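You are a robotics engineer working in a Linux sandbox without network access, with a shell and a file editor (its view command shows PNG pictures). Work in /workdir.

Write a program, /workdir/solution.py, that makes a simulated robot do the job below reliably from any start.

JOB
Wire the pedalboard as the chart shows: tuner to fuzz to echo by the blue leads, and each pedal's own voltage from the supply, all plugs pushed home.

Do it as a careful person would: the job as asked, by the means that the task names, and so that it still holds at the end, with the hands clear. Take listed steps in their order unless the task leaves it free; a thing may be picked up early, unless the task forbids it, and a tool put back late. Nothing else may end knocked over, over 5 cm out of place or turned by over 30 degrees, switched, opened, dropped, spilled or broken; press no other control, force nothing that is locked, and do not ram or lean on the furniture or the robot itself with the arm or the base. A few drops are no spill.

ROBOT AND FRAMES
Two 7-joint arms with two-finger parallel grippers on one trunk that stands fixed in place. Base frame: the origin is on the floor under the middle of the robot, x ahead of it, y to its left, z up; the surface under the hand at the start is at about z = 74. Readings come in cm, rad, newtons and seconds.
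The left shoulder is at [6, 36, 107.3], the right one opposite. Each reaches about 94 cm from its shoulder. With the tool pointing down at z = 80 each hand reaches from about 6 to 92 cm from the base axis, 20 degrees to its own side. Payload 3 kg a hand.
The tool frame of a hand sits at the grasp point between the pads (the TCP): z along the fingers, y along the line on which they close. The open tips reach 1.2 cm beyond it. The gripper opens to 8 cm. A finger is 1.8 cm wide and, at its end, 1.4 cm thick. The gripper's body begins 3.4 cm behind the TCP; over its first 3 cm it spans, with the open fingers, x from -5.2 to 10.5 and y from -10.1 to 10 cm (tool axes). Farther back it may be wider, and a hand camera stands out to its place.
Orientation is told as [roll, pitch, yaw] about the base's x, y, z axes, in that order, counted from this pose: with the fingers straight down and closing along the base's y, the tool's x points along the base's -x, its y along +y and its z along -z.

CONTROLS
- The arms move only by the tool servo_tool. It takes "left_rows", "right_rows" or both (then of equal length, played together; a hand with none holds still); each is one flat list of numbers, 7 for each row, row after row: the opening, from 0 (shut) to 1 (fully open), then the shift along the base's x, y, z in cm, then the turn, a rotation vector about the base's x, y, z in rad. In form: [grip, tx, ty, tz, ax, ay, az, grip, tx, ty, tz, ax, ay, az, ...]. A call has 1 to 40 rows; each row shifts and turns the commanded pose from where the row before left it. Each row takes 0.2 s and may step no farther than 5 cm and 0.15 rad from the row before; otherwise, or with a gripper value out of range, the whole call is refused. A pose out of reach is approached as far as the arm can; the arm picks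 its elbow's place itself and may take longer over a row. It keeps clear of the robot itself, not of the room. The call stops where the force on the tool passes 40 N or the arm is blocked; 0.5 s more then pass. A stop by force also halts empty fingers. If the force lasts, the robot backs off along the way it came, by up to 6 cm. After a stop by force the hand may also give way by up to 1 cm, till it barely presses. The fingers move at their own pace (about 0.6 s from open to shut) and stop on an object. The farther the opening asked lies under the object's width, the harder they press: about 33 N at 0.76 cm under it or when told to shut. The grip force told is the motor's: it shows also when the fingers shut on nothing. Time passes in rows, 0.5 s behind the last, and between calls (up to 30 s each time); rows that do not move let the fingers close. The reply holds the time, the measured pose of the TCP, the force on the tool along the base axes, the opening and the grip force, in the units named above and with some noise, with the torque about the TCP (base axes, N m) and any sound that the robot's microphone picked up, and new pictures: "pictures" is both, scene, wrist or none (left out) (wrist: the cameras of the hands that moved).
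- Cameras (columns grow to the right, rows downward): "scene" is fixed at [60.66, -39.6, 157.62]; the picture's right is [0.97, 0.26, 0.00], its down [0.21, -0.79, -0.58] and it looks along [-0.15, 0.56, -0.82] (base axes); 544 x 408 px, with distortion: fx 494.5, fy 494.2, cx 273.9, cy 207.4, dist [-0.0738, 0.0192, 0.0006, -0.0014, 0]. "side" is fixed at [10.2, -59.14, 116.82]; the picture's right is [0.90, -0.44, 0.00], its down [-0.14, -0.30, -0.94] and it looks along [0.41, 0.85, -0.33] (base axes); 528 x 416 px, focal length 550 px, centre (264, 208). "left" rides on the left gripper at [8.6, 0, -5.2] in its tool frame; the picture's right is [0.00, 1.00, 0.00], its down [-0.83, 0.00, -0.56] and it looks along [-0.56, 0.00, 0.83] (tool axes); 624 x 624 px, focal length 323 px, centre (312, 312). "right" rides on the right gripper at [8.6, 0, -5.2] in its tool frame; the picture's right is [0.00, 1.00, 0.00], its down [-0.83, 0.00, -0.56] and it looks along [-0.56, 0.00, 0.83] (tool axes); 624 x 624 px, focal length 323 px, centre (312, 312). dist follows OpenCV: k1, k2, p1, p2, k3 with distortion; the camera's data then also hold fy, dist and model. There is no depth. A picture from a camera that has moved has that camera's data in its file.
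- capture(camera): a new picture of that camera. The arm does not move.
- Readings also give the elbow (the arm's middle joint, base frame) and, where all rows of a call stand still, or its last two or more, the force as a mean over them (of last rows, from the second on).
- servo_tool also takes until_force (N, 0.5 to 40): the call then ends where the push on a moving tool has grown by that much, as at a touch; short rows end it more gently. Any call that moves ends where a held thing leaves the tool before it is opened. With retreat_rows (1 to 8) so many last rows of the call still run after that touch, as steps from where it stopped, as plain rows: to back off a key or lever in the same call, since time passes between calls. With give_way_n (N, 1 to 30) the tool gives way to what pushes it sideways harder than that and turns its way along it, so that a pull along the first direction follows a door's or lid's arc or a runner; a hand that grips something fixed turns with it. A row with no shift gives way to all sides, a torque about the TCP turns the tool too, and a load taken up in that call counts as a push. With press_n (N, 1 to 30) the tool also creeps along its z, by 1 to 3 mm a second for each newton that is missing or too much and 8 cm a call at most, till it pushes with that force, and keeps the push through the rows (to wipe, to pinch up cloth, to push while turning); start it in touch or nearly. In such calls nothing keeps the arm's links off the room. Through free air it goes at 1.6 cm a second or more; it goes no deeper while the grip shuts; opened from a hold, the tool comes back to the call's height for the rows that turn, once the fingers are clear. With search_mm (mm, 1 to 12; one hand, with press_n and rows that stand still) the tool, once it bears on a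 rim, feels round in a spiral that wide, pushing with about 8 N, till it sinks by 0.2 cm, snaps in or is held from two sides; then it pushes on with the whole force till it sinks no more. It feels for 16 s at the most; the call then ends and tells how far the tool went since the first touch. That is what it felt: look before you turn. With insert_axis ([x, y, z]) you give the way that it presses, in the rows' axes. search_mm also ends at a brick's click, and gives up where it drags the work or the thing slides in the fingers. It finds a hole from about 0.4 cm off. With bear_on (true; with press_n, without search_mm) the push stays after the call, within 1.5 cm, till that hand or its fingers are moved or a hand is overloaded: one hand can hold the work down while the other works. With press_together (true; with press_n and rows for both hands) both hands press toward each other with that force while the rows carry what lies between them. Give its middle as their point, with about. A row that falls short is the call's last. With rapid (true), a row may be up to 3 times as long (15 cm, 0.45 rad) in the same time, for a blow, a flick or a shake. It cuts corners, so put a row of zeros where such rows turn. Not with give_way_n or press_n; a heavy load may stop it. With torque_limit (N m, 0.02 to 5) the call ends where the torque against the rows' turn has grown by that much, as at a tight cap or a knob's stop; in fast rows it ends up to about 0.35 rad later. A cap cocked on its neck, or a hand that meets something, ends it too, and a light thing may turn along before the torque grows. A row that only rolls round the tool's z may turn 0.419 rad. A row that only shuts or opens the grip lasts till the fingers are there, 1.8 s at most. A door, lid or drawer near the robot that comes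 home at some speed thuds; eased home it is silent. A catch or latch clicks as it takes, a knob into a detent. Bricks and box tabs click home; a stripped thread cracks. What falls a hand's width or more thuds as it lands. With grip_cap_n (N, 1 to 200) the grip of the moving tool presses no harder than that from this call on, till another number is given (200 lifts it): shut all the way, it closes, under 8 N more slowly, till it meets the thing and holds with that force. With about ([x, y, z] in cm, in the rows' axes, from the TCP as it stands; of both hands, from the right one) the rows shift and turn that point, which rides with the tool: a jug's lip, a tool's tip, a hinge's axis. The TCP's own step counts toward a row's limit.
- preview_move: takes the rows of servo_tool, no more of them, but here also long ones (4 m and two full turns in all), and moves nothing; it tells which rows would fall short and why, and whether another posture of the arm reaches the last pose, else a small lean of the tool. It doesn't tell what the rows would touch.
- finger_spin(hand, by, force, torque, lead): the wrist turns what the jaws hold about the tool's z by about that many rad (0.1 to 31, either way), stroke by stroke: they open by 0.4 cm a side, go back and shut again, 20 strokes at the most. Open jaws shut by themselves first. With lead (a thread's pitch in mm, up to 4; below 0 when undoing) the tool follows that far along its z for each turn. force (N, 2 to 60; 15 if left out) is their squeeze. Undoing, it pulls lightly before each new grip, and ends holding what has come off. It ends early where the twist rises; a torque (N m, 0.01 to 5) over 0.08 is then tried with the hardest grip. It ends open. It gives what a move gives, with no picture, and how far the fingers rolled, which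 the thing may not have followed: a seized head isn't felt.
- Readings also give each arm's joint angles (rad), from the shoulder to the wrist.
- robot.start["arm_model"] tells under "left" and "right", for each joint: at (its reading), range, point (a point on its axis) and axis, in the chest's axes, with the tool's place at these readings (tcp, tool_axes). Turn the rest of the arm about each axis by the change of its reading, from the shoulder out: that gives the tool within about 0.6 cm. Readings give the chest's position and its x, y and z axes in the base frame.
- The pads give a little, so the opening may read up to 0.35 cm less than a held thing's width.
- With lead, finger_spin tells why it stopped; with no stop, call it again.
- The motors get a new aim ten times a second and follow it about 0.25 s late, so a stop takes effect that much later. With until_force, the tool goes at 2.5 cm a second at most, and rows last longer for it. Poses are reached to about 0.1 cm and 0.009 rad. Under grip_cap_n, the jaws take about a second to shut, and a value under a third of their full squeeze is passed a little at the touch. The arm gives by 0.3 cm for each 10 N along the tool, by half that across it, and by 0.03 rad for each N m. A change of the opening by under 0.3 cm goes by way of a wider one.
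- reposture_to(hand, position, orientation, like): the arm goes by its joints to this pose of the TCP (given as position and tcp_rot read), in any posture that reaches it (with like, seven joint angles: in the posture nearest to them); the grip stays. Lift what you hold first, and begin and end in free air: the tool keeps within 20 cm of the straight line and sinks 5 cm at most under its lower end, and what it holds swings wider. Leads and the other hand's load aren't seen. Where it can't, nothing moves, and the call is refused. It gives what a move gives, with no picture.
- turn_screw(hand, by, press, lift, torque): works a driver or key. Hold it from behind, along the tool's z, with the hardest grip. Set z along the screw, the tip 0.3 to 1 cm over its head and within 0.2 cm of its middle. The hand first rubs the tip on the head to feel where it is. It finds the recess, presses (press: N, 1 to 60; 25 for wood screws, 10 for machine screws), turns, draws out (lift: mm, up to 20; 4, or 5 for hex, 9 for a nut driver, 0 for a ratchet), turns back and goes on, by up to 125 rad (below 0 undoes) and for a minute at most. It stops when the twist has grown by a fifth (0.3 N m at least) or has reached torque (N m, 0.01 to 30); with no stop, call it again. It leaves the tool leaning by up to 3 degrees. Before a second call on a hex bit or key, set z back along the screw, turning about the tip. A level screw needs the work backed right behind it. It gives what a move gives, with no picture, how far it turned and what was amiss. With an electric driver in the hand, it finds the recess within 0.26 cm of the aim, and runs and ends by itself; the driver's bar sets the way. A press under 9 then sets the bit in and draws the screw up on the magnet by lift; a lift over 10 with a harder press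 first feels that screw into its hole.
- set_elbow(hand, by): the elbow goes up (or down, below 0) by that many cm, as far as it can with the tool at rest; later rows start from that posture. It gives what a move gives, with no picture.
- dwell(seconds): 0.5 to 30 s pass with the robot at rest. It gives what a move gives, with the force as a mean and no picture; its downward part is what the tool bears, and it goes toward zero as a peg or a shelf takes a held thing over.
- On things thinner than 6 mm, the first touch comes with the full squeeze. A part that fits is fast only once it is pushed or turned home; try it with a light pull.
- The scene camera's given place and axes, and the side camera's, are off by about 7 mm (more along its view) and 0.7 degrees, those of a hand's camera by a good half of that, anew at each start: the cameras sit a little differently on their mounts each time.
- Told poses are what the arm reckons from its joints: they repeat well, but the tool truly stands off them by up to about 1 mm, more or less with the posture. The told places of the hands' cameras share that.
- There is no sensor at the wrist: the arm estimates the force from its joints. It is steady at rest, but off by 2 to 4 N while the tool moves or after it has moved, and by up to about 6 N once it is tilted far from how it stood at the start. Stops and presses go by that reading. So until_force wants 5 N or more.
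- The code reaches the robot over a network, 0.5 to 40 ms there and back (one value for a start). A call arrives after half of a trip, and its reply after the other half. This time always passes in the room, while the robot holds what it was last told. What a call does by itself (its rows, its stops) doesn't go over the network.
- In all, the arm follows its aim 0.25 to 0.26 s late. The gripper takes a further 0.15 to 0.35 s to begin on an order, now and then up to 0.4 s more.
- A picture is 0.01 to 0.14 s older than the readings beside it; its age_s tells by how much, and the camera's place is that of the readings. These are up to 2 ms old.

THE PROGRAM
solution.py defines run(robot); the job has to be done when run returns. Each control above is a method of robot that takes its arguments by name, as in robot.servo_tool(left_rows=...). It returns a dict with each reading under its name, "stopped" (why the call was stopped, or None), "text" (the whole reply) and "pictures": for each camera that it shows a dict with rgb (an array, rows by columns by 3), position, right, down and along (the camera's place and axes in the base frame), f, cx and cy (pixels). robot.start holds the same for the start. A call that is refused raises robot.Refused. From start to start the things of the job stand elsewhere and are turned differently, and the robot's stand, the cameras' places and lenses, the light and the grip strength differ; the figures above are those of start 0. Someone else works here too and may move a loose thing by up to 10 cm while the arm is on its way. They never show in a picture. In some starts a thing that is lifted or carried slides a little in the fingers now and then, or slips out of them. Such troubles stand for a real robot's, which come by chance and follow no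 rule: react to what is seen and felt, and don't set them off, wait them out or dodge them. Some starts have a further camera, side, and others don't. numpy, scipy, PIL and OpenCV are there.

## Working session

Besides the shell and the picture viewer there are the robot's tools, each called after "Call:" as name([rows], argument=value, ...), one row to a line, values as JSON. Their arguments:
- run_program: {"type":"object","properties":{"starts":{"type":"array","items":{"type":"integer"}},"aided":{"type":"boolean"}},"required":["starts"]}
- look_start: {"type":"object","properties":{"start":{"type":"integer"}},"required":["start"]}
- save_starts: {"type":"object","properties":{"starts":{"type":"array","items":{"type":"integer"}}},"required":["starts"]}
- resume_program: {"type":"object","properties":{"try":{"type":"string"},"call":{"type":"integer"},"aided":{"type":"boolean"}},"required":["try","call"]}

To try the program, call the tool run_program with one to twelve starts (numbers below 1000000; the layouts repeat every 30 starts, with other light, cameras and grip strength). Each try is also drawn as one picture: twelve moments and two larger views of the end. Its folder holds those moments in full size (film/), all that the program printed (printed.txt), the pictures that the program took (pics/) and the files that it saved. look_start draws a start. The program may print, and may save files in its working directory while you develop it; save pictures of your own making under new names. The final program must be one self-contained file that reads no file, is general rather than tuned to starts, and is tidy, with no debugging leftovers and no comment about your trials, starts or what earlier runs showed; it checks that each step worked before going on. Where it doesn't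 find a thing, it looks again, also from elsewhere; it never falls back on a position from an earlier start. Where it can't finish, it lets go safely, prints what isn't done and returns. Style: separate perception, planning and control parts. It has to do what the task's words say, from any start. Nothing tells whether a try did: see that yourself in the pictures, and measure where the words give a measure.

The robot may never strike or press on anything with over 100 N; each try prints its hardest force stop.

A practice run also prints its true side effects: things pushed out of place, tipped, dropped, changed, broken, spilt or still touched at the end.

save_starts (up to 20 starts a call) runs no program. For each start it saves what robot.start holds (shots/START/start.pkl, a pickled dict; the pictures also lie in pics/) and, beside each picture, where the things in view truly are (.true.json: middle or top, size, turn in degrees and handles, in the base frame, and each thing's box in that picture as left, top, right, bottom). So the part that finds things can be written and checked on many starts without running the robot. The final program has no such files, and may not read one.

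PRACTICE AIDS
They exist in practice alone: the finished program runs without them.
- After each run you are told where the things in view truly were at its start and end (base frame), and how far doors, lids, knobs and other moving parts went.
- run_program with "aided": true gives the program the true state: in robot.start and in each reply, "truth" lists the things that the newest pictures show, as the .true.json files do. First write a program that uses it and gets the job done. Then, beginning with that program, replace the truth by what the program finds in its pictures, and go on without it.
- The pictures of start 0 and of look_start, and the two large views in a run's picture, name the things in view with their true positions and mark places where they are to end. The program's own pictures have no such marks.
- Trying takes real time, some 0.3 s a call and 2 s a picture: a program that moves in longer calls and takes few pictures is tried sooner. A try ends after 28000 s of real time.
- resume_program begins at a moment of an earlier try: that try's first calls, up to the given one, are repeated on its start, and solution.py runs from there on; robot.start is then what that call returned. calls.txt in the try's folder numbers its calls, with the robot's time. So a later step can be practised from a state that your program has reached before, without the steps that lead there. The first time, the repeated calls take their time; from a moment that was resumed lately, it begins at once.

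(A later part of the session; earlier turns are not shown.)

View /workdir/tmp/a.png

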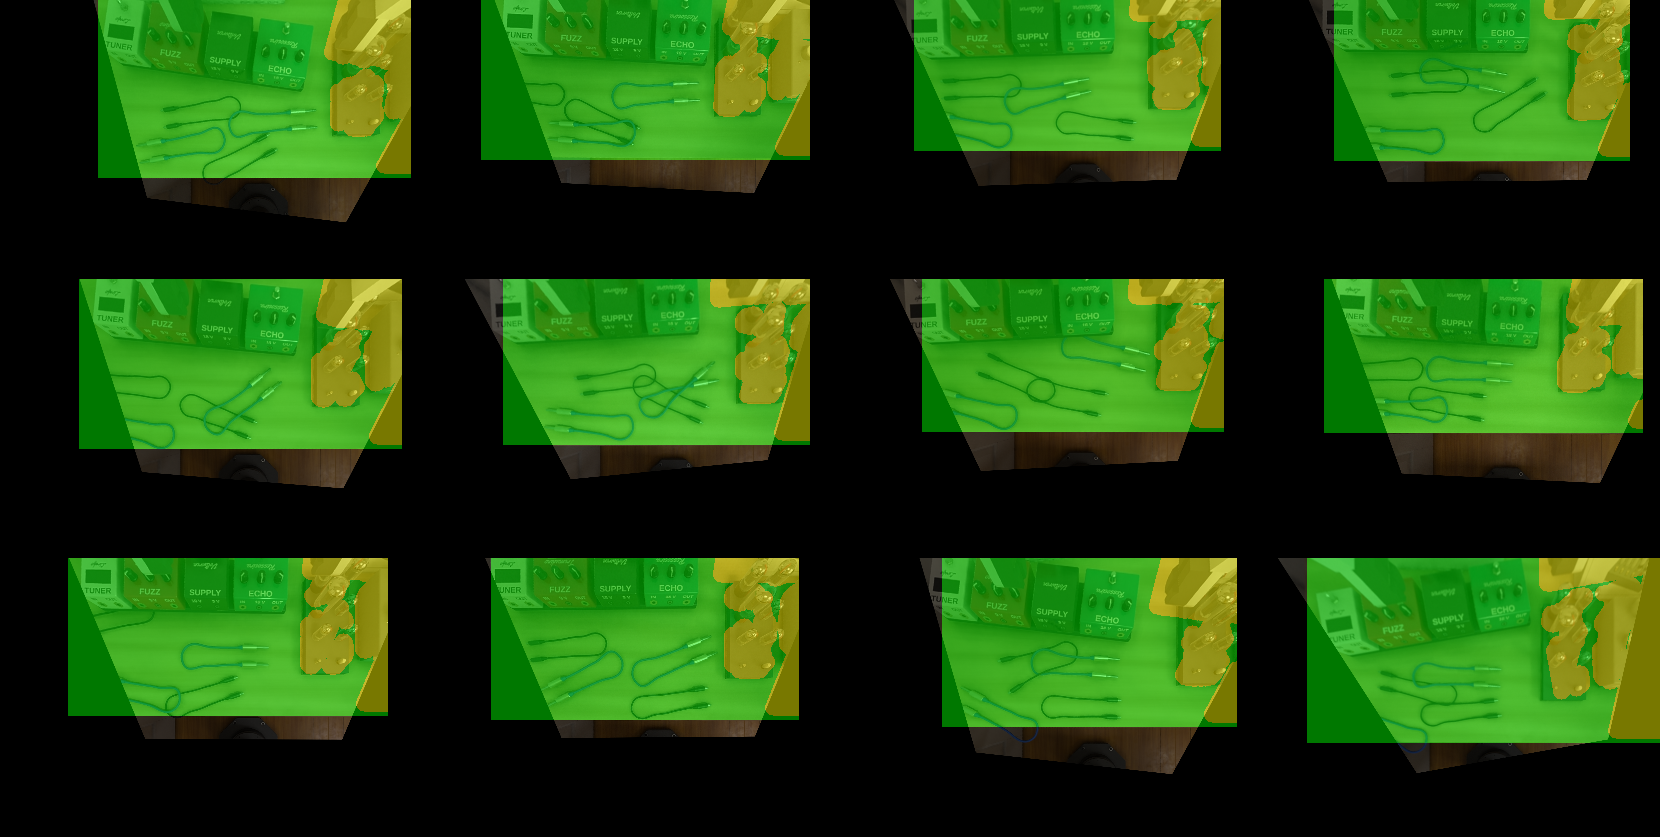

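```bash
cd /workdir && ls && wc -l src/*.py
```

```text
ba.py
ba2.py
build.py
coarse.py
data.py
devkit.py
explore_lib.py
kin_test.py
lib.py
pics
plot_layouts.py
rect.py
rect2.py
runs
shots
show.py
solution.py
src
start0
t1.py
t2.py
t3.py
t4.py
t5.py
t6.py
tmp
tools.py
x_common.py
x_data.py
x_pow.py
  124 src/a_facts.py
  158 src/b_board.py
  164 src/c_table.py
   81 src/e_kinematics.py
   76 src/g_arm.py
  603 total
```

```bash
cd /workdir && cat src/a_facts.py src/b_board.py
```

```text
"""Wire the pedalboard: two blue patch leads and two black power leads.

Lengths are in cm and angles in rad, in the robot's base frame unless said otherwise.
"""
from dataclasses import dataclass, field, replace
from itertools import product

import cv2
import numpy as np
from scipy.optimize import least_squares
from scipy.spatial.transform import Rotation

# ======================================================================================
# What is known beforehand: the chart and the sizes of the things and of the hand
# ======================================================================================

TABLE = 74.0
UP = np.array([0.0, 0.0, 1.0])


@dataclass(frozen=True)
class Kind:
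    """A type of lead. Places along the plug count from its middle toward its tip."""
    name: str
    boot: float           # where the cord enters the boot
    body: tuple           # rear and front end of the body
    tip: float
    radius: float         # of the body
    shaft_radius: float
    cord_radius: float
    hold: float           # where the fingers take the body


PATCH = Kind("blue", -3.7, (-2.75, 0.7), 3.7, 0.69, 0.32, 0.275, -1.05)
POWER = Kind("black", -2.3, (-1.4, 1.2), 2.2, 0.525, 0.275, 0.19, -0.35)
CORD_LENGTH = 33.0


@dataclass(frozen=True)
class Socket:
    name: str
    kind: Kind
    side: float           # to the left of the board's middle


SOCKETS = {socket.name: socket for socket in (
    Socket("tuner in", PATCH, 19.2), Socket("tuner out", PATCH, 15.6),
    Socket("fuzz in", PATCH, 10.4), Socket("fuzz 9 V", POWER, 6.8), Socket("fuzz out", PATCH, 3.2),
    Socket("supply 18 V", POWER, -2.4), Socket("supply 9 V", POWER, -6.4),
    Socket("echo in", PATCH, -12.0), Socket("echo 18 V", POWER, -15.6), Socket("echo out", PATCH, -19.2))}

# Each wire of the chart: its left and its right socket.
CHART = [(SOCKETS[left], SOCKETS[right]) for left, right in (
    ("fuzz out", "echo in"), ("supply 18 V", "echo 18 V"),
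    ("fuzz 9 V", "supply 9 V"), ("tuner out", "fuzz in"))]

SOCKET_HEIGHT = TABLE + 3.95
PEDAL_BOTTOM, PEDAL_TOP, KNOB_TOP = TABLE + 2.5, TABLE + 6.5, TABLE + 8.2
PEDAL_HALF_WIDTH, PEDAL_DEPTH = 5.4, 10.7
FUZZ_SIDE, ECHO_SIDE = 6.8, -15.6
BOARD_HALF_WIDTH, BOARD_DEPTH = 22.2, 13.0

FINGER_REACH = 1.27       # beyond the TCP
FINGER_WIDTH, FINGER_THICKNESS = 1.8, 1.43
FULL_OPENING = 8.0


def heading(angle):
    return np.array([np.cos(angle), np.sin(angle), 0.0])


def wrap(angle):
    return (angle + np.pi) % (2 * np.pi) - np.pi


@dataclass(frozen=True, eq=False)
class Pose:
    """A pose of the TCP: fingers down, facing `yaw`, their tips leaning forward by `tilt`."""
    position: np.ndarray
    yaw: float
    tilt: float = 0.0

    @property
    def axes(self):
        return Rotation.from_euler("yz", [-self.tilt, self.yaw]).as_matrix() * [-1, 1, -1]

    def shifted(self, shift):
        return replace(self, position=self.position + shift)

    def at_height(self, z):
        return self.shifted((z - self.position[2]) * UP)

    def toward(self, other, share):
        return Pose(self.position + share * (other.position - self.position),
                    self.yaw + share * (other.yaw - self.yaw),
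                    self.tilt + share * (other.tilt - self.tilt))


@dataclass(frozen=True, eq=False)
class Board:
    """The pedalboard: the middle of its row of sockets, and the way that plugs go in."""
    origin: np.ndarray
    yaw: float

    def point(self, side, out, z):
        """The place `side` to the left of the middle and `out` in front of the sockets."""
        side, out, z = (part[..., None] for part in np.broadcast_arrays(side, out, z))
        return (self.origin * [1, 1, 0] + side * heading(self.yaw + np.pi / 2)
                - out * heading(self.yaw) + z * UP)

    def local(self, points):
        """The side and out of these places."""
        offset = points - self.origin
        return offset @ heading(self.yaw + np.pi / 2), -offset @ heading(self.yaw)

    def mouth(self, socket):
        return self.point(socket.side, 0.0, self.origin[2])

    def moved(self, change):
        return Board(self.origin + change[:3], self.yaw + change[3])


class Trouble(Exception):
    """A step did not work; the message tells which."""
# ======================================================================================
# Perception: cameras and the board
# ======================================================================================

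class View:
    """A picture and the place of its camera, corrected by how the camera sits on its mount."""

    def __init__(self, picture, mount=(0,) * 6, opening=None):
        self.picture, self.opening = picture, opening
        self.rgb = picture["rgb"]
        told = Rotation.from_matrix(np.array([picture[axis] for axis in ("right", "down", "along")]).T)
        self.position = np.array(picture["position"]) + told.apply(mount[:3])
        self.axes = (told * Rotation.from_rotvec(mount[3:])).as_matrix()
        self.focal = np.array([picture["f"], picture.get("fy", picture["f"])])
        self.centre = np.array([picture["cx"], picture["cy"]]) - 0.5
        self.distortion = np.array(picture.get("dist", [0.0] * 5))

    def with_mount(self, mount):
        return View(self.picture, mount, self.opening)

    def project(self, points):
        """The pixels of these places; far outside the picture for what lies behind the camera."""
        seen = (points - self.position) @ self.axes
        flat = np.clip(seen[..., :2] / np.maximum(seen[..., 2:], 1e-3), -1.5, 1.5)
        radial = (flat ** 2).sum(-1, keepdims=True)
        k1, k2 = self.distortion[:2]
        return flat * (1 + k1 * radial + k2 * radial ** 2) * self.focal + self.centre

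    def on_level(self, pixels, z):
        """Where the rays of these pixels meet the height z."""
        lens = np.array([[self.focal[0], 0, self.centre[0]], [0, self.focal[1], self.centre[1]], [0, 0, 1]])
        flat = cv2.undistortPoints(np.float64(pixels).reshape(-1, 1, 2), lens, self.distortion)[:, 0]
        rays = np.c_[flat, np.ones(len(flat))] @ self.axes.T
        return self.position + rays * (z - self.position[2]) / np.minimum(rays[:, 2:], -1e-3)

    def sample(self, image, points):
        return cv2.remap(image, np.float32(self.project(points)), None, cv2.INTER_LINEAR)

    def shows(self, points):
        """Whether these places lie in the picture and are not hidden by the camera's own hand."""
        column, row = np.moveaxis(self.project(points), -1, 0)
        height, width = self.rgb.shape[:2]
        inside = (column > 1) & (column < width - 2) & (row > 1) & (row < height - 2)
        if self.opening is None:
            return inside
        across, down = (column - self.centre[0]) / self.focal[0], (row - self.centre[1]) / self.focal[1]
        between_fingers = (abs(across) < self.opening / 23 - 0.015) & (down < 0.79)
        return inside & ((down < 0.26) | between_fingers)


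def pedal_colours(view):
    """Masks of the fuzz's red and of the echo's green."""
    red, green, blue = np.moveaxis(cv2.GaussianBlur(np.float32(view.rgb), (0, 0), 1) + 4, -1, 0)
    return ((red > 2.3 * green) & (red > 2 * blue) & (blue > 0.5 * green),
            (green > 1.5 * red) & (green > blue))


def search_board(views):
    """The board's rough pose, from a red and a green square at their distance; or None."""
    cell = 0.5
    xs, ys = np.arange(15, 120, cell), np.arange(-60, 75, cell)
    level = np.stack(np.broadcast_arrays(xs[:, None], ys, PEDAL_TOP), -1)
    red, green = np.sum([[view.sample(np.float32(mask), level) for mask in pedal_colours(view)]
                         for view in views], 0)
    offsets = np.arange(-56, 57) * cell
    offsets = np.stack(np.broadcast_arrays(offsets[:, None], offsets, 0.0), -1)
    best_score, best = 0.25, None
    for yaw in np.radians(np.arange(-45, 46, 3)):
        side, out = Board(np.zeros(3), yaw).local(offsets)
        score = 1.0
        for colour, middle in ((red, FUZZ_SIDE), (green, ECHO_SIDE)):
            outside = outside_pedal(side - middle, out)
            square = np.float32(1.5 * (outside < 0) - 0.5 * (outside < 3))
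            match = cv2.filter2D(colour, -1, square, borderType=cv2.BORDER_CONSTANT)
            score = score * np.sqrt(np.maximum(match, 0) / (outside < 0).sum())
        i, j = np.unravel_index(score.argmax(), score.shape)
        if score[i, j] > best_score:
            best_score, best = score[i, j], Board(np.array([xs[i], ys[j], SOCKET_HEIGHT]), yaw)
    return best and fit_pedals(views, best)


def outside_pedal(side, out):
    return np.maximum(abs(side) - PEDAL_HALF_WIDTH, abs(out + PEDAL_DEPTH / 2) - PEDAL_DEPTH / 2)


def fit_pedals(views, board):
    """Move the board till the rays of the red and green pixels pass through their pedals."""
    bundles = []
    for view in views:
        for mask, middle in zip(pedal_colours(view), (FUZZ_SIDE, ECHO_SIDE)):
            pixels = np.argwhere(mask)[::3, ::-1]
            if len(pixels):
                rays = np.array([view.on_level(pixels, z) for z in np.linspace(PEDAL_BOTTOM, PEDAL_TOP, 7)])
                side, out = board.local(rays)
                bundles.append((rays[:, outside_pedal(side - middle, out).min(0) < 3.0], middle))

    def misses(change):
        moved = board.moved([*change[:2], 0, change[2] / 15])
        places = [(moved.local(rays), middle) for rays, middle in bundles]
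        return np.concatenate([np.maximum(outside_pedal(side - middle, out).min(0) + 0.3, 0)
                               for (side, out), middle in places])

    change = least_squares(misses, np.zeros(3), loss="soft_l1", f_scale=0.5, max_nfev=30).x
    return board.moved([*change[:2], 0, change[2] / 15])


def spot_socket(view, board, socket, reach):
    """The pixel of an empty socket's mouth, within `reach` of where it should be; or None."""
    scale, half = 25, 15
    steps = np.arange(-half - int(reach * scale), half + int(reach * scale) + 1) / scale
    patch = board.point(socket.side + steps, 0.0, board.origin[2] + steps[:, None])
    sight = view.position - board.mouth(socket)
    facing = -sight @ heading(board.yaw) / np.linalg.norm(sight)
    if facing < 0.35 or not view.shows(patch[half:-half, half:-half]).all():
        return None
    rho = np.hypot(*np.mgrid[-half:half + 1, -half:half + 1]) / scale
    pixel = np.linalg.norm(sight) / view.focal[0]
    shape = np.float32(rho > 0.36 if socket.kind is PATCH else abs(rho - 0.35) < 0.05)
    shape = cv2.GaussianBlur(shape, (0, 0), 0.6 * pixel * scale, sigmaY=0.6 * pixel * scale / facing)
    match = cv2.matchTemplate(view.sample(np.float32(view.rgb[..., :2].mean(-1)), patch), shape,
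                              cv2.TM_CCOEFF_NORMED)
    _, quality, _, (j, i) = cv2.minMaxLoc(match)
    if quality < 0.6 or min(i, j) == 0 or max(i, j) == len(match) - 1:
        return None
    side = steps[half + j] + peak_offset(match[i, j - 1:j + 2]) / scale
    rise = steps[half + i] + peak_offset(match[i - 1:i + 2, j]) / scale
    return view.project(board.point(socket.side + side, 0.0, board.origin[2] + rise))


def peak_offset(three):
    return 0.5 * (three[0] - three[2]) / min(three[0] - 2 * three[1] + three[2], -1e-9)


def fit_sockets(views, board, sockets, mount, board_doubt, mount_doubt, reach):
    """Fit the board's pose and the camera's mount to the sockets that the views show.

    Returns both, and the sockets that agree with the fit.
    """
    doubt = np.r_[board_doubt, mount_doubt]
    change, agreeing = np.zeros(10), []
    for window in (reach, 0.4):
        sightings = [(k, socket, spot_socket(view.with_mount(mount + change[4:]), board.moved(change), socket, window))
                     for k, view in enumerate(views) for socket in sockets]
        sightings = [sighting for sighting in sightings if sighting[2] is not None]
        if not sightings:
            return board, mount, []

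        def errors(scaled):
            moved = board.moved(scaled * doubt)
            mounted = [view.with_mount(mount + (scaled * doubt)[4:]) for view in views]
            return np.concatenate([mounted[k].project(moved.mouth(socket)) - pixel
                                   for k, socket, pixel in sightings] + [0.7 * scaled])

        fit = least_squares(errors, np.zeros(10), loss="soft_l1", f_scale=1.0)
        change = fit.x * doubt
        off = np.hypot(*fit.fun[:-10].reshape(-1, 2).T)
        agreeing = [socket for (_, socket, _), error in zip(sightings, off) if error < 3.0]
    return board.moved(change), mount + change[4:], agreeing
```

```bash
cd /workdir && cat src/c_table.py src/e_kinematics.py src/g_arm.py
```

```text
# ======================================================================================
# Perception: the table and the leads on it
# ======================================================================================

@dataclass(frozen=True, eq=False)
class Grid:
    """Cells over the table: rows along x, columns along y."""
    corner: np.ndarray
    shape: tuple
    per_cm: float

    @classmethod
    def around(cls, points, margin, per_cm):
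        low, high = points.min(0)[:2] - margin, points.max(0)[:2] + margin
        return cls(low, tuple(np.int32((high - low) * per_cm)), per_cm)

    def places(self, z):
        flat = np.moveaxis(np.indices(self.shape), 0, -1) / self.per_cm + self.corner
        return np.dstack([flat, np.full(self.shape, z)])

    def at(self, layer, points, outside=0):
        """The layer's values at these places."""
        row, column = (np.int32((points[..., k] - self.corner[k]) * self.per_cm + 0.5) for k in (0, 1))
        inside = (row >= 0) & (row < self.shape[0]) & (column >= 0) & (column < self.shape[1])
        return np.where(inside, layer[row * inside, column * inside], outside)

    def disc(self, radius):
        size = 2 * int(round(radius * self.per_cm)) + 1
        return cv2.getStructuringElement(cv2.MORPH_ELLIPSE, (size, size))

    def distance_to(self, mask):
        return cv2.distanceTransform(np.uint8(~mask), cv2.DIST_L2, 5) / self.per_cm


def tint(rgb):
    """Blue and green over red, as logarithms: alike in light and in shade."""
    logs = np.log(np.float32(rgb) + 4)
    return logs[..., [2, 1]] - logs[..., :1]


class Ground:
    """What one view shows at the level of the table, as layers from 0 to 1 on a grid."""

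    def __init__(self, view, board, grid):
        self.grid, self.places = grid, grid.places(TABLE + 0.5)
        side, out = board.local(self.places)
        self.seen = view.shows(self.places) & ((out > 0.8) | (abs(side) > BOARD_HALF_WIDTH + 0.8))
        rgb = view.sample(view.rgb, self.places)
        middle = self.seen & (abs(side) < 30) & (out > 3) & (out < 17)
        wood = np.median(rgb[middle if middle.any() else self.seen], 0)
        rgb[~self.seen] = wood
        backdrop = cv2.medianBlur(rgb, 2 * int(2.2 * grid.per_cm) + 1)
        off_colour = (tint(backdrop) - tint(wood)) / [0.2, 0.08]
        self.wooden = self.seen & (np.hypot(off_colour[..., 0], off_colour[..., 1]) < 1)

        rgb = cv2.GaussianBlur(np.float32(rgb), (0, 0), 0.7)
        level = np.float32(backdrop[..., 1]) + 4
        self.blue = np.clip((rgb[..., 2] - rgb[..., 0]) / level / 0.4, 0, 1)
        self.black = np.clip((0.8 - rgb.max(-1) / (backdrop.max(-1) + 1.0)) / 0.45, 0, 1) * (1 - self.blue)
        self.grey = np.clip((tint(rgb) - tint(backdrop))[..., 0] / 0.22, 0, 1) * (1 - self.blue)
        self.solid = np.maximum.reduce([self.blue, self.grey, np.clip(2 * self.black - 0.8, 0, 1)])

    def cord(self, kind):
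        return self.blue if kind is PATCH else self.black


class Room:
    """The table's front and left edge, and the other things that stand on it."""

    def __init__(self, views, board):
        self.grid = Grid.around(board.point([-48, 48, -48, 48], [-14, -14, 40, 40], 0), 0, 4)
        grounds = [Ground(view, board, self.grid) for view in views]
        seen, wooden = (np.any([getattr(ground, name) for ground in grounds], 0) for name in ("seen", "wooden"))
        places = self.grid.places(TABLE)
        x, y = places[:, 0, 0], places[0, :, 1]
        side, out = board.local(places)
        share = np.where(seen, wooden - 0.5, 0.0)
        self.front = x[np.cumsum((share * (abs(side) < 20) * (out > 2)).sum(1)).argmin()]
        self.left = y[np.cumsum((share * (side > 0) * (out > 2))[x > self.front].sum(0)).argmax()]
        other = ~wooden & self.on_table(places, 1.0) & (abs(side) > BOARD_HALF_WIDTH + 3.0)
        other &= seen | (side < 0)
        self.tall = cv2.morphologyEx(np.uint8(other), cv2.MORPH_OPEN, self.grid.disc(2.0)) > 0
        self.to_tall = self.grid.distance_to(self.tall)

    def to_edge(self, points):
        return np.minimum(points[..., 0] - self.front, self.left - points[..., 1])

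    def on_table(self, points, margin=0.0):
        return self.to_edge(points) > margin


@dataclass(frozen=True, eq=False)
class Plug:
    """A plug that lies on the table."""
    kind: Kind
    middle: np.ndarray
    yaw: float
    quality: float = 1.0

    def point(self, along, across=0.0):
        along, across = (part[..., None] for part in np.broadcast_arrays(along, across))
        return self.middle + along * heading(self.yaw) + across * heading(self.yaw + np.pi / 2)

    def covers(self, points, margin):
        offset = points - self.middle
        along, across = offset @ heading(self.yaw), offset @ heading(self.yaw + np.pi / 2)
        radius = np.where(along > self.kind.body[1] + margin, self.kind.shaft_radius, self.kind.radius)
        return (along > self.kind.boot - margin) & (along < self.kind.tip + margin) & (abs(across) < radius + margin)

    def same_as(self, other, within=1.5):
        return (self.kind is other.kind and np.linalg.norm(self.middle - other.middle) < within
                and abs(wrap(self.yaw - other.yaw)) < 0.5)


def strip(start, end, offsets):
    return np.array(list(product(np.arange(start, end + 0.01, 0.2), offsets)))


# How a plug looks from above: layer, weight, and places (along, across) to average the layer over.
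LOOKS = {
    PATCH: [("blue", 0.2, strip(-4.9, -3.7, [0])), ("blue", 0.3, strip(-3.3, -2.9, [-0.3, 0, 0.3])),
            ("grey", 0.3, strip(-2.4, 0.4, [-0.55, 0, 0.55])), ("grey", 0.2, strip(1.0, 3.4, [-0.15, 0.15])),
            ("blue", -0.3, strip(-2.4, -1.6, [-0.3, 0.3])), ("solid", -0.3, strip(-2.4, 0.4, [-1.05, 1.05])),
            ("solid", -0.3, strip(1.3, 3.5, [-0.7, 0.7]))],
    POWER: [("black", 0.2, strip(-3.7, -1.5, [0])), ("black", 0.45, strip(-1.2, 1.0, [-0.38, 0, 0.38])),
            ("grey", 0.25, strip(-1.2, 1.0, [-0.4, 0.4])), ("grey", 0.1, strip(1.4, 1.8, [0])),
            ("black", -0.3, strip(-1.2, 1.0, [-0.9, 0.9])), ("black", -0.3, strip(-3.5, -2.3, [-0.55, 0.55])),
            ("black", -0.35, strip(1.7, 3.1, [-0.3, 0, 0.3]))],
}


def plug_quality(ground, kind, middles, yaws):
    """How well plugs at these middles (n, 2) and yaws (n) match the picture."""
    ahead = np.stack([np.cos(yaws), np.sin(yaws)], -1)[:, None]
    left = ahead[..., ::-1] * [-1, 1]
    return sum(weight * ground.grid.at(getattr(ground, layer), middles[:, None] + places[:, :1] * ahead
                                       + places[:, 1:] * left).mean(-1)
               for layer, weight, places in LOOKS[kind])


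def find_plugs(ground, kind, least=0.55):
    """The loose plugs of one kind, the clearest first."""
    anchor = -3.1 if kind is PATCH else 0.0
    thick = cv2.blur(ground.cord(kind), (7, 7)) > 0.75
    seeds = ground.places[::2, ::2, :2][thick[::2, ::2]]
    yaws = np.tile(np.radians(np.arange(0, 360, 10)), len(seeds))
    middles = np.repeat(seeds, 36, 0) - anchor * np.c_[np.cos(yaws), np.sin(yaws)]
    quality = plug_quality(ground, kind, middles, yaws)
    nudges = np.array(list(product(np.arange(-0.3, 0.31, 0.1), np.arange(-0.3, 0.31, 0.1), np.arange(-0.1, 0.11, 0.025))))
    plugs = []
    while len(quality) and quality.max() > least - 0.15:
        best = quality.argmax()
        near = np.r_[middles[best], yaws[best]] + nudges
        refined = plug_quality(ground, kind, near[:, :2], near[:, 2])
        x, y, yaw = near[refined > refined.max() - 0.02].mean(0)
        plug = Plug(kind, np.array([x, y, TABLE + kind.radius]), wrap(yaw), refined.max())
        claimed = np.linalg.norm(middles - middles[best], axis=1) < 0.5
        for along in (-1.0, 0.0, 1.0):
            claimed |= plug.covers(np.c_[middles + along * np.c_[np.cos(yaws), np.sin(yaws)], yaws * 0], 0.2) & (
                abs(np.sin(yaws - plug.yaw)) < 0.7)
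        quality[claimed] = -1
        if plug.quality > least:
            plugs.append(plug)
    return plugs
# ======================================================================================
# Planning: the arm's posture
# ======================================================================================

def glide(start, end, step, turn, eased=False):
    """Poses from `start` to `end`, at most `step` and `turn` apart."""
    count = max(np.linalg.norm(end.position - start.position) / step,
                np.hypot(end.yaw - start.yaw, end.tilt - start.tilt) / turn)
    count = max(1, int(np.ceil(count * (1.5 if eased else 1))))
    shares = np.arange(1, count + 1) / count
    return [start.toward(end, share) for share in (shares ** 2 * (3 - 2 * shares) if eased else shares)]


class Kinematics:
    """Foresees an arm's postures, to keep its joints in range and its elbow within the shoulder's width."""
    ELBOW_OUT = 2.0
    LONGEST = 70.5        # from shoulder to wrist

    def __init__(self, model, chest, chest_axes):
        frame = np.array(chest_axes).T
        self.rest, self.limits = np.array(model["at"]), np.array(model["range"])
        self.axes = np.array(model["axis"]) @ frame.T
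        self.axes /= np.linalg.norm(self.axes, axis=1, keepdims=True)
        self.points = np.array(model["point"]) @ frame.T + chest
        self.tcp = frame @ model["tcp"] + chest
        self.tool = frame @ np.array(model["tool_axes"]).T
        self.shoulder = self.points[1] * [1, 1, 0] + chest[2] * UP
        self.outward = np.sign(self.shoulder[1])

    def forward(self, joints):
        """The TCP, the tool's axes, the Jacobian and a point on each joint's axis."""
        rotation, shift, axes, points = np.eye(3), np.zeros(3), [], []
        turns = Rotation.from_rotvec(self.axes * (joints - self.rest)[:, None]).as_matrix()
        for axis, point, turn in zip(self.axes, self.points, turns):
            axes.append(rotation @ axis)
            points.append(rotation @ point + shift)
            shift, rotation = shift + rotation @ (point - turn @ point), rotation @ turn
        tcp, axes, points = rotation @ self.tcp + shift, np.array(axes), np.array(points)
        return tcp, rotation @ self.tool, np.r_[np.cross(axes, tcp - points).T, axes.T], points

    def settle(self, joints, pose):
        """The nearest joint angles for a nearby pose."""
        target = pose.axes
        for _ in range(2):
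            tcp, axes, jacobian, _ = self.forward(joints)
            error = np.r_[pose.position - tcp, Rotation.from_matrix(target @ axes.T).as_rotvec()]
            joints = joints + np.linalg.lstsq(jacobian, error, rcond=None)[0]
        return joints

    def follows(self, joints, start, poses):
        """Whether the arm gets through these poses from this posture."""
        for end in poses:
            for pose in glide(start, end, 8.0, 0.4):
                joints = self.settle(joints, pose)
                tcp, _, _, points = self.forward(joints)
                if ((joints < self.limits[:, 0] + 0.04).any() or (joints > self.limits[:, 1] - 0.04).any()
                        or np.linalg.norm(tcp - pose.position) > 0.3
                        or np.linalg.norm(points[4] - self.shoulder) > self.LONGEST
                        or (points[3, 1] - self.shoulder[1]) * self.outward > self.ELBOW_OUT):
                    return False
            start = end
        return True

    def swung(self, joints, pose, sense):
        """The posture with the elbow a little farther in (sense 1) or out (-1)."""
        idle = 0.25 * np.linalg.svd(self.forward(joints)[2])[2][-1]
        return min((self.settle(joints + way * idle, pose) for way in (1, -1)),
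                   key=lambda option: sense * self.outward * self.forward(option)[3][3, 1])

    def posture_for(self, joints, start, poses):
        """The posture at `start`, as near the present one as may be, that gets through the poses."""
        if self.follows(joints, start, poses):
            return joints
        if max(np.linalg.norm(pose.position - self.shoulder) for pose in poses) > self.LONGEST + 25:
            return None
        options = {1: joints, -1: joints}
        for _, sense in product(range(6), (1, -1)):
            options[sense] = self.swung(options[sense], start, sense)
            if self.follows(options[sense], start, poses):
                return options[sense]
        return None
# ======================================================================================
# Control: one arm
# ======================================================================================

class Arm:
    """Moves one hand. Both arms share `readings`, the robot's newest reply."""
    ROW_TIME, MOST_ROWS = 0.2, 40

    def __init__(self, robot, side, readings):
        self.robot, self.side, self.readings = robot, side, readings
        self.kinematics = Kinematics(readings["arm_model"][side], np.array(readings["chest position"]),
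                                     readings["chest axes"])
        self.asked_opening = FULL_OPENING
        self.mount, self.calibrated = np.zeros(6), False

    def read(self, name):
        return np.array(self.readings[f"{self.side}_{name}"], float)

    @property
    def pose(self):
        _, pitch, yaw = self.read("tcp_rot")
        return Pose(self.read("position"), yaw, -pitch)

    @property
    def opening(self):
        return float(self.read("opening"))

    def look(self):
        picture = self.robot.capture(camera=self.side)["pictures"][self.side]
        return View(picture, self.mount, self.opening)

    def send(self, steps, **options):
        """Run rows of shift and turn; returns why they were stopped, or None."""
        rows = [float(value) for step in steps for value in (self.asked_opening / FULL_OPENING, *step)]
        self.readings.update(self.robot.servo_tool(**{f"{self.side}_rows": rows}, **options))
        return self.readings["stopped"]

    def try_move(self, *poses, speed=22.0, turn_rate=0.7, eased=False, **options):
        """Go through these poses; returns why the arm was stopped, or None."""
        start, steps = self.pose, []
        position = start.position
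        axes = Rotation.from_euler("xyz", self.read("tcp_rot")).as_matrix() * [-1, 1, -1]
        for end in poses:
            for pose in glide(start, end, speed * self.ROW_TIME, turn_rate * self.ROW_TIME, eased):
                steps.append([*(pose.position - position), *Rotation.from_matrix(pose.axes @ axes.T).as_rotvec()])
                position, axes = pose.position, pose.axes
            start = end
        for first in range(0, len(steps), self.MOST_ROWS):
            if self.send(steps[first:first + self.MOST_ROWS], **options):
                break
        return self.readings["stopped"]

    def move(self, *poses, **options):
        stopped = self.try_move(*poses, **options)
        if stopped or np.linalg.norm(self.pose.position - poses[-1].position) > 1.0:
            raise Trouble(f"the {self.side} hand did not get there: {stopped or 'out of reach'}")

    def set_opening(self, opening):
        self.asked_opening = opening
        self.send([[0.0] * 6])

    def posture_for(self, poses):
        return self.kinematics.posture_for(self.read("joint angles"), self.pose, poses)

    def reaches(self, *poses):
        return self.posture_for(poses) is not None

    def prepare(self, *poses):
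        """In free air, swing the elbow to where it suits all of these poses."""
        joints = self.posture_for(poses)
        if joints is None:
            raise Trouble(f"the {self.side} arm has no posture for this move")
        if abs(joints - self.read("joint angles")).max() > 0.01:
            self.readings.update(self.robot.reposture_to(
                hand=self.side, position=self.read("position").tolist(),
                orientation=self.read("tcp_rot").tolist(), like=joints.tolist()))
```

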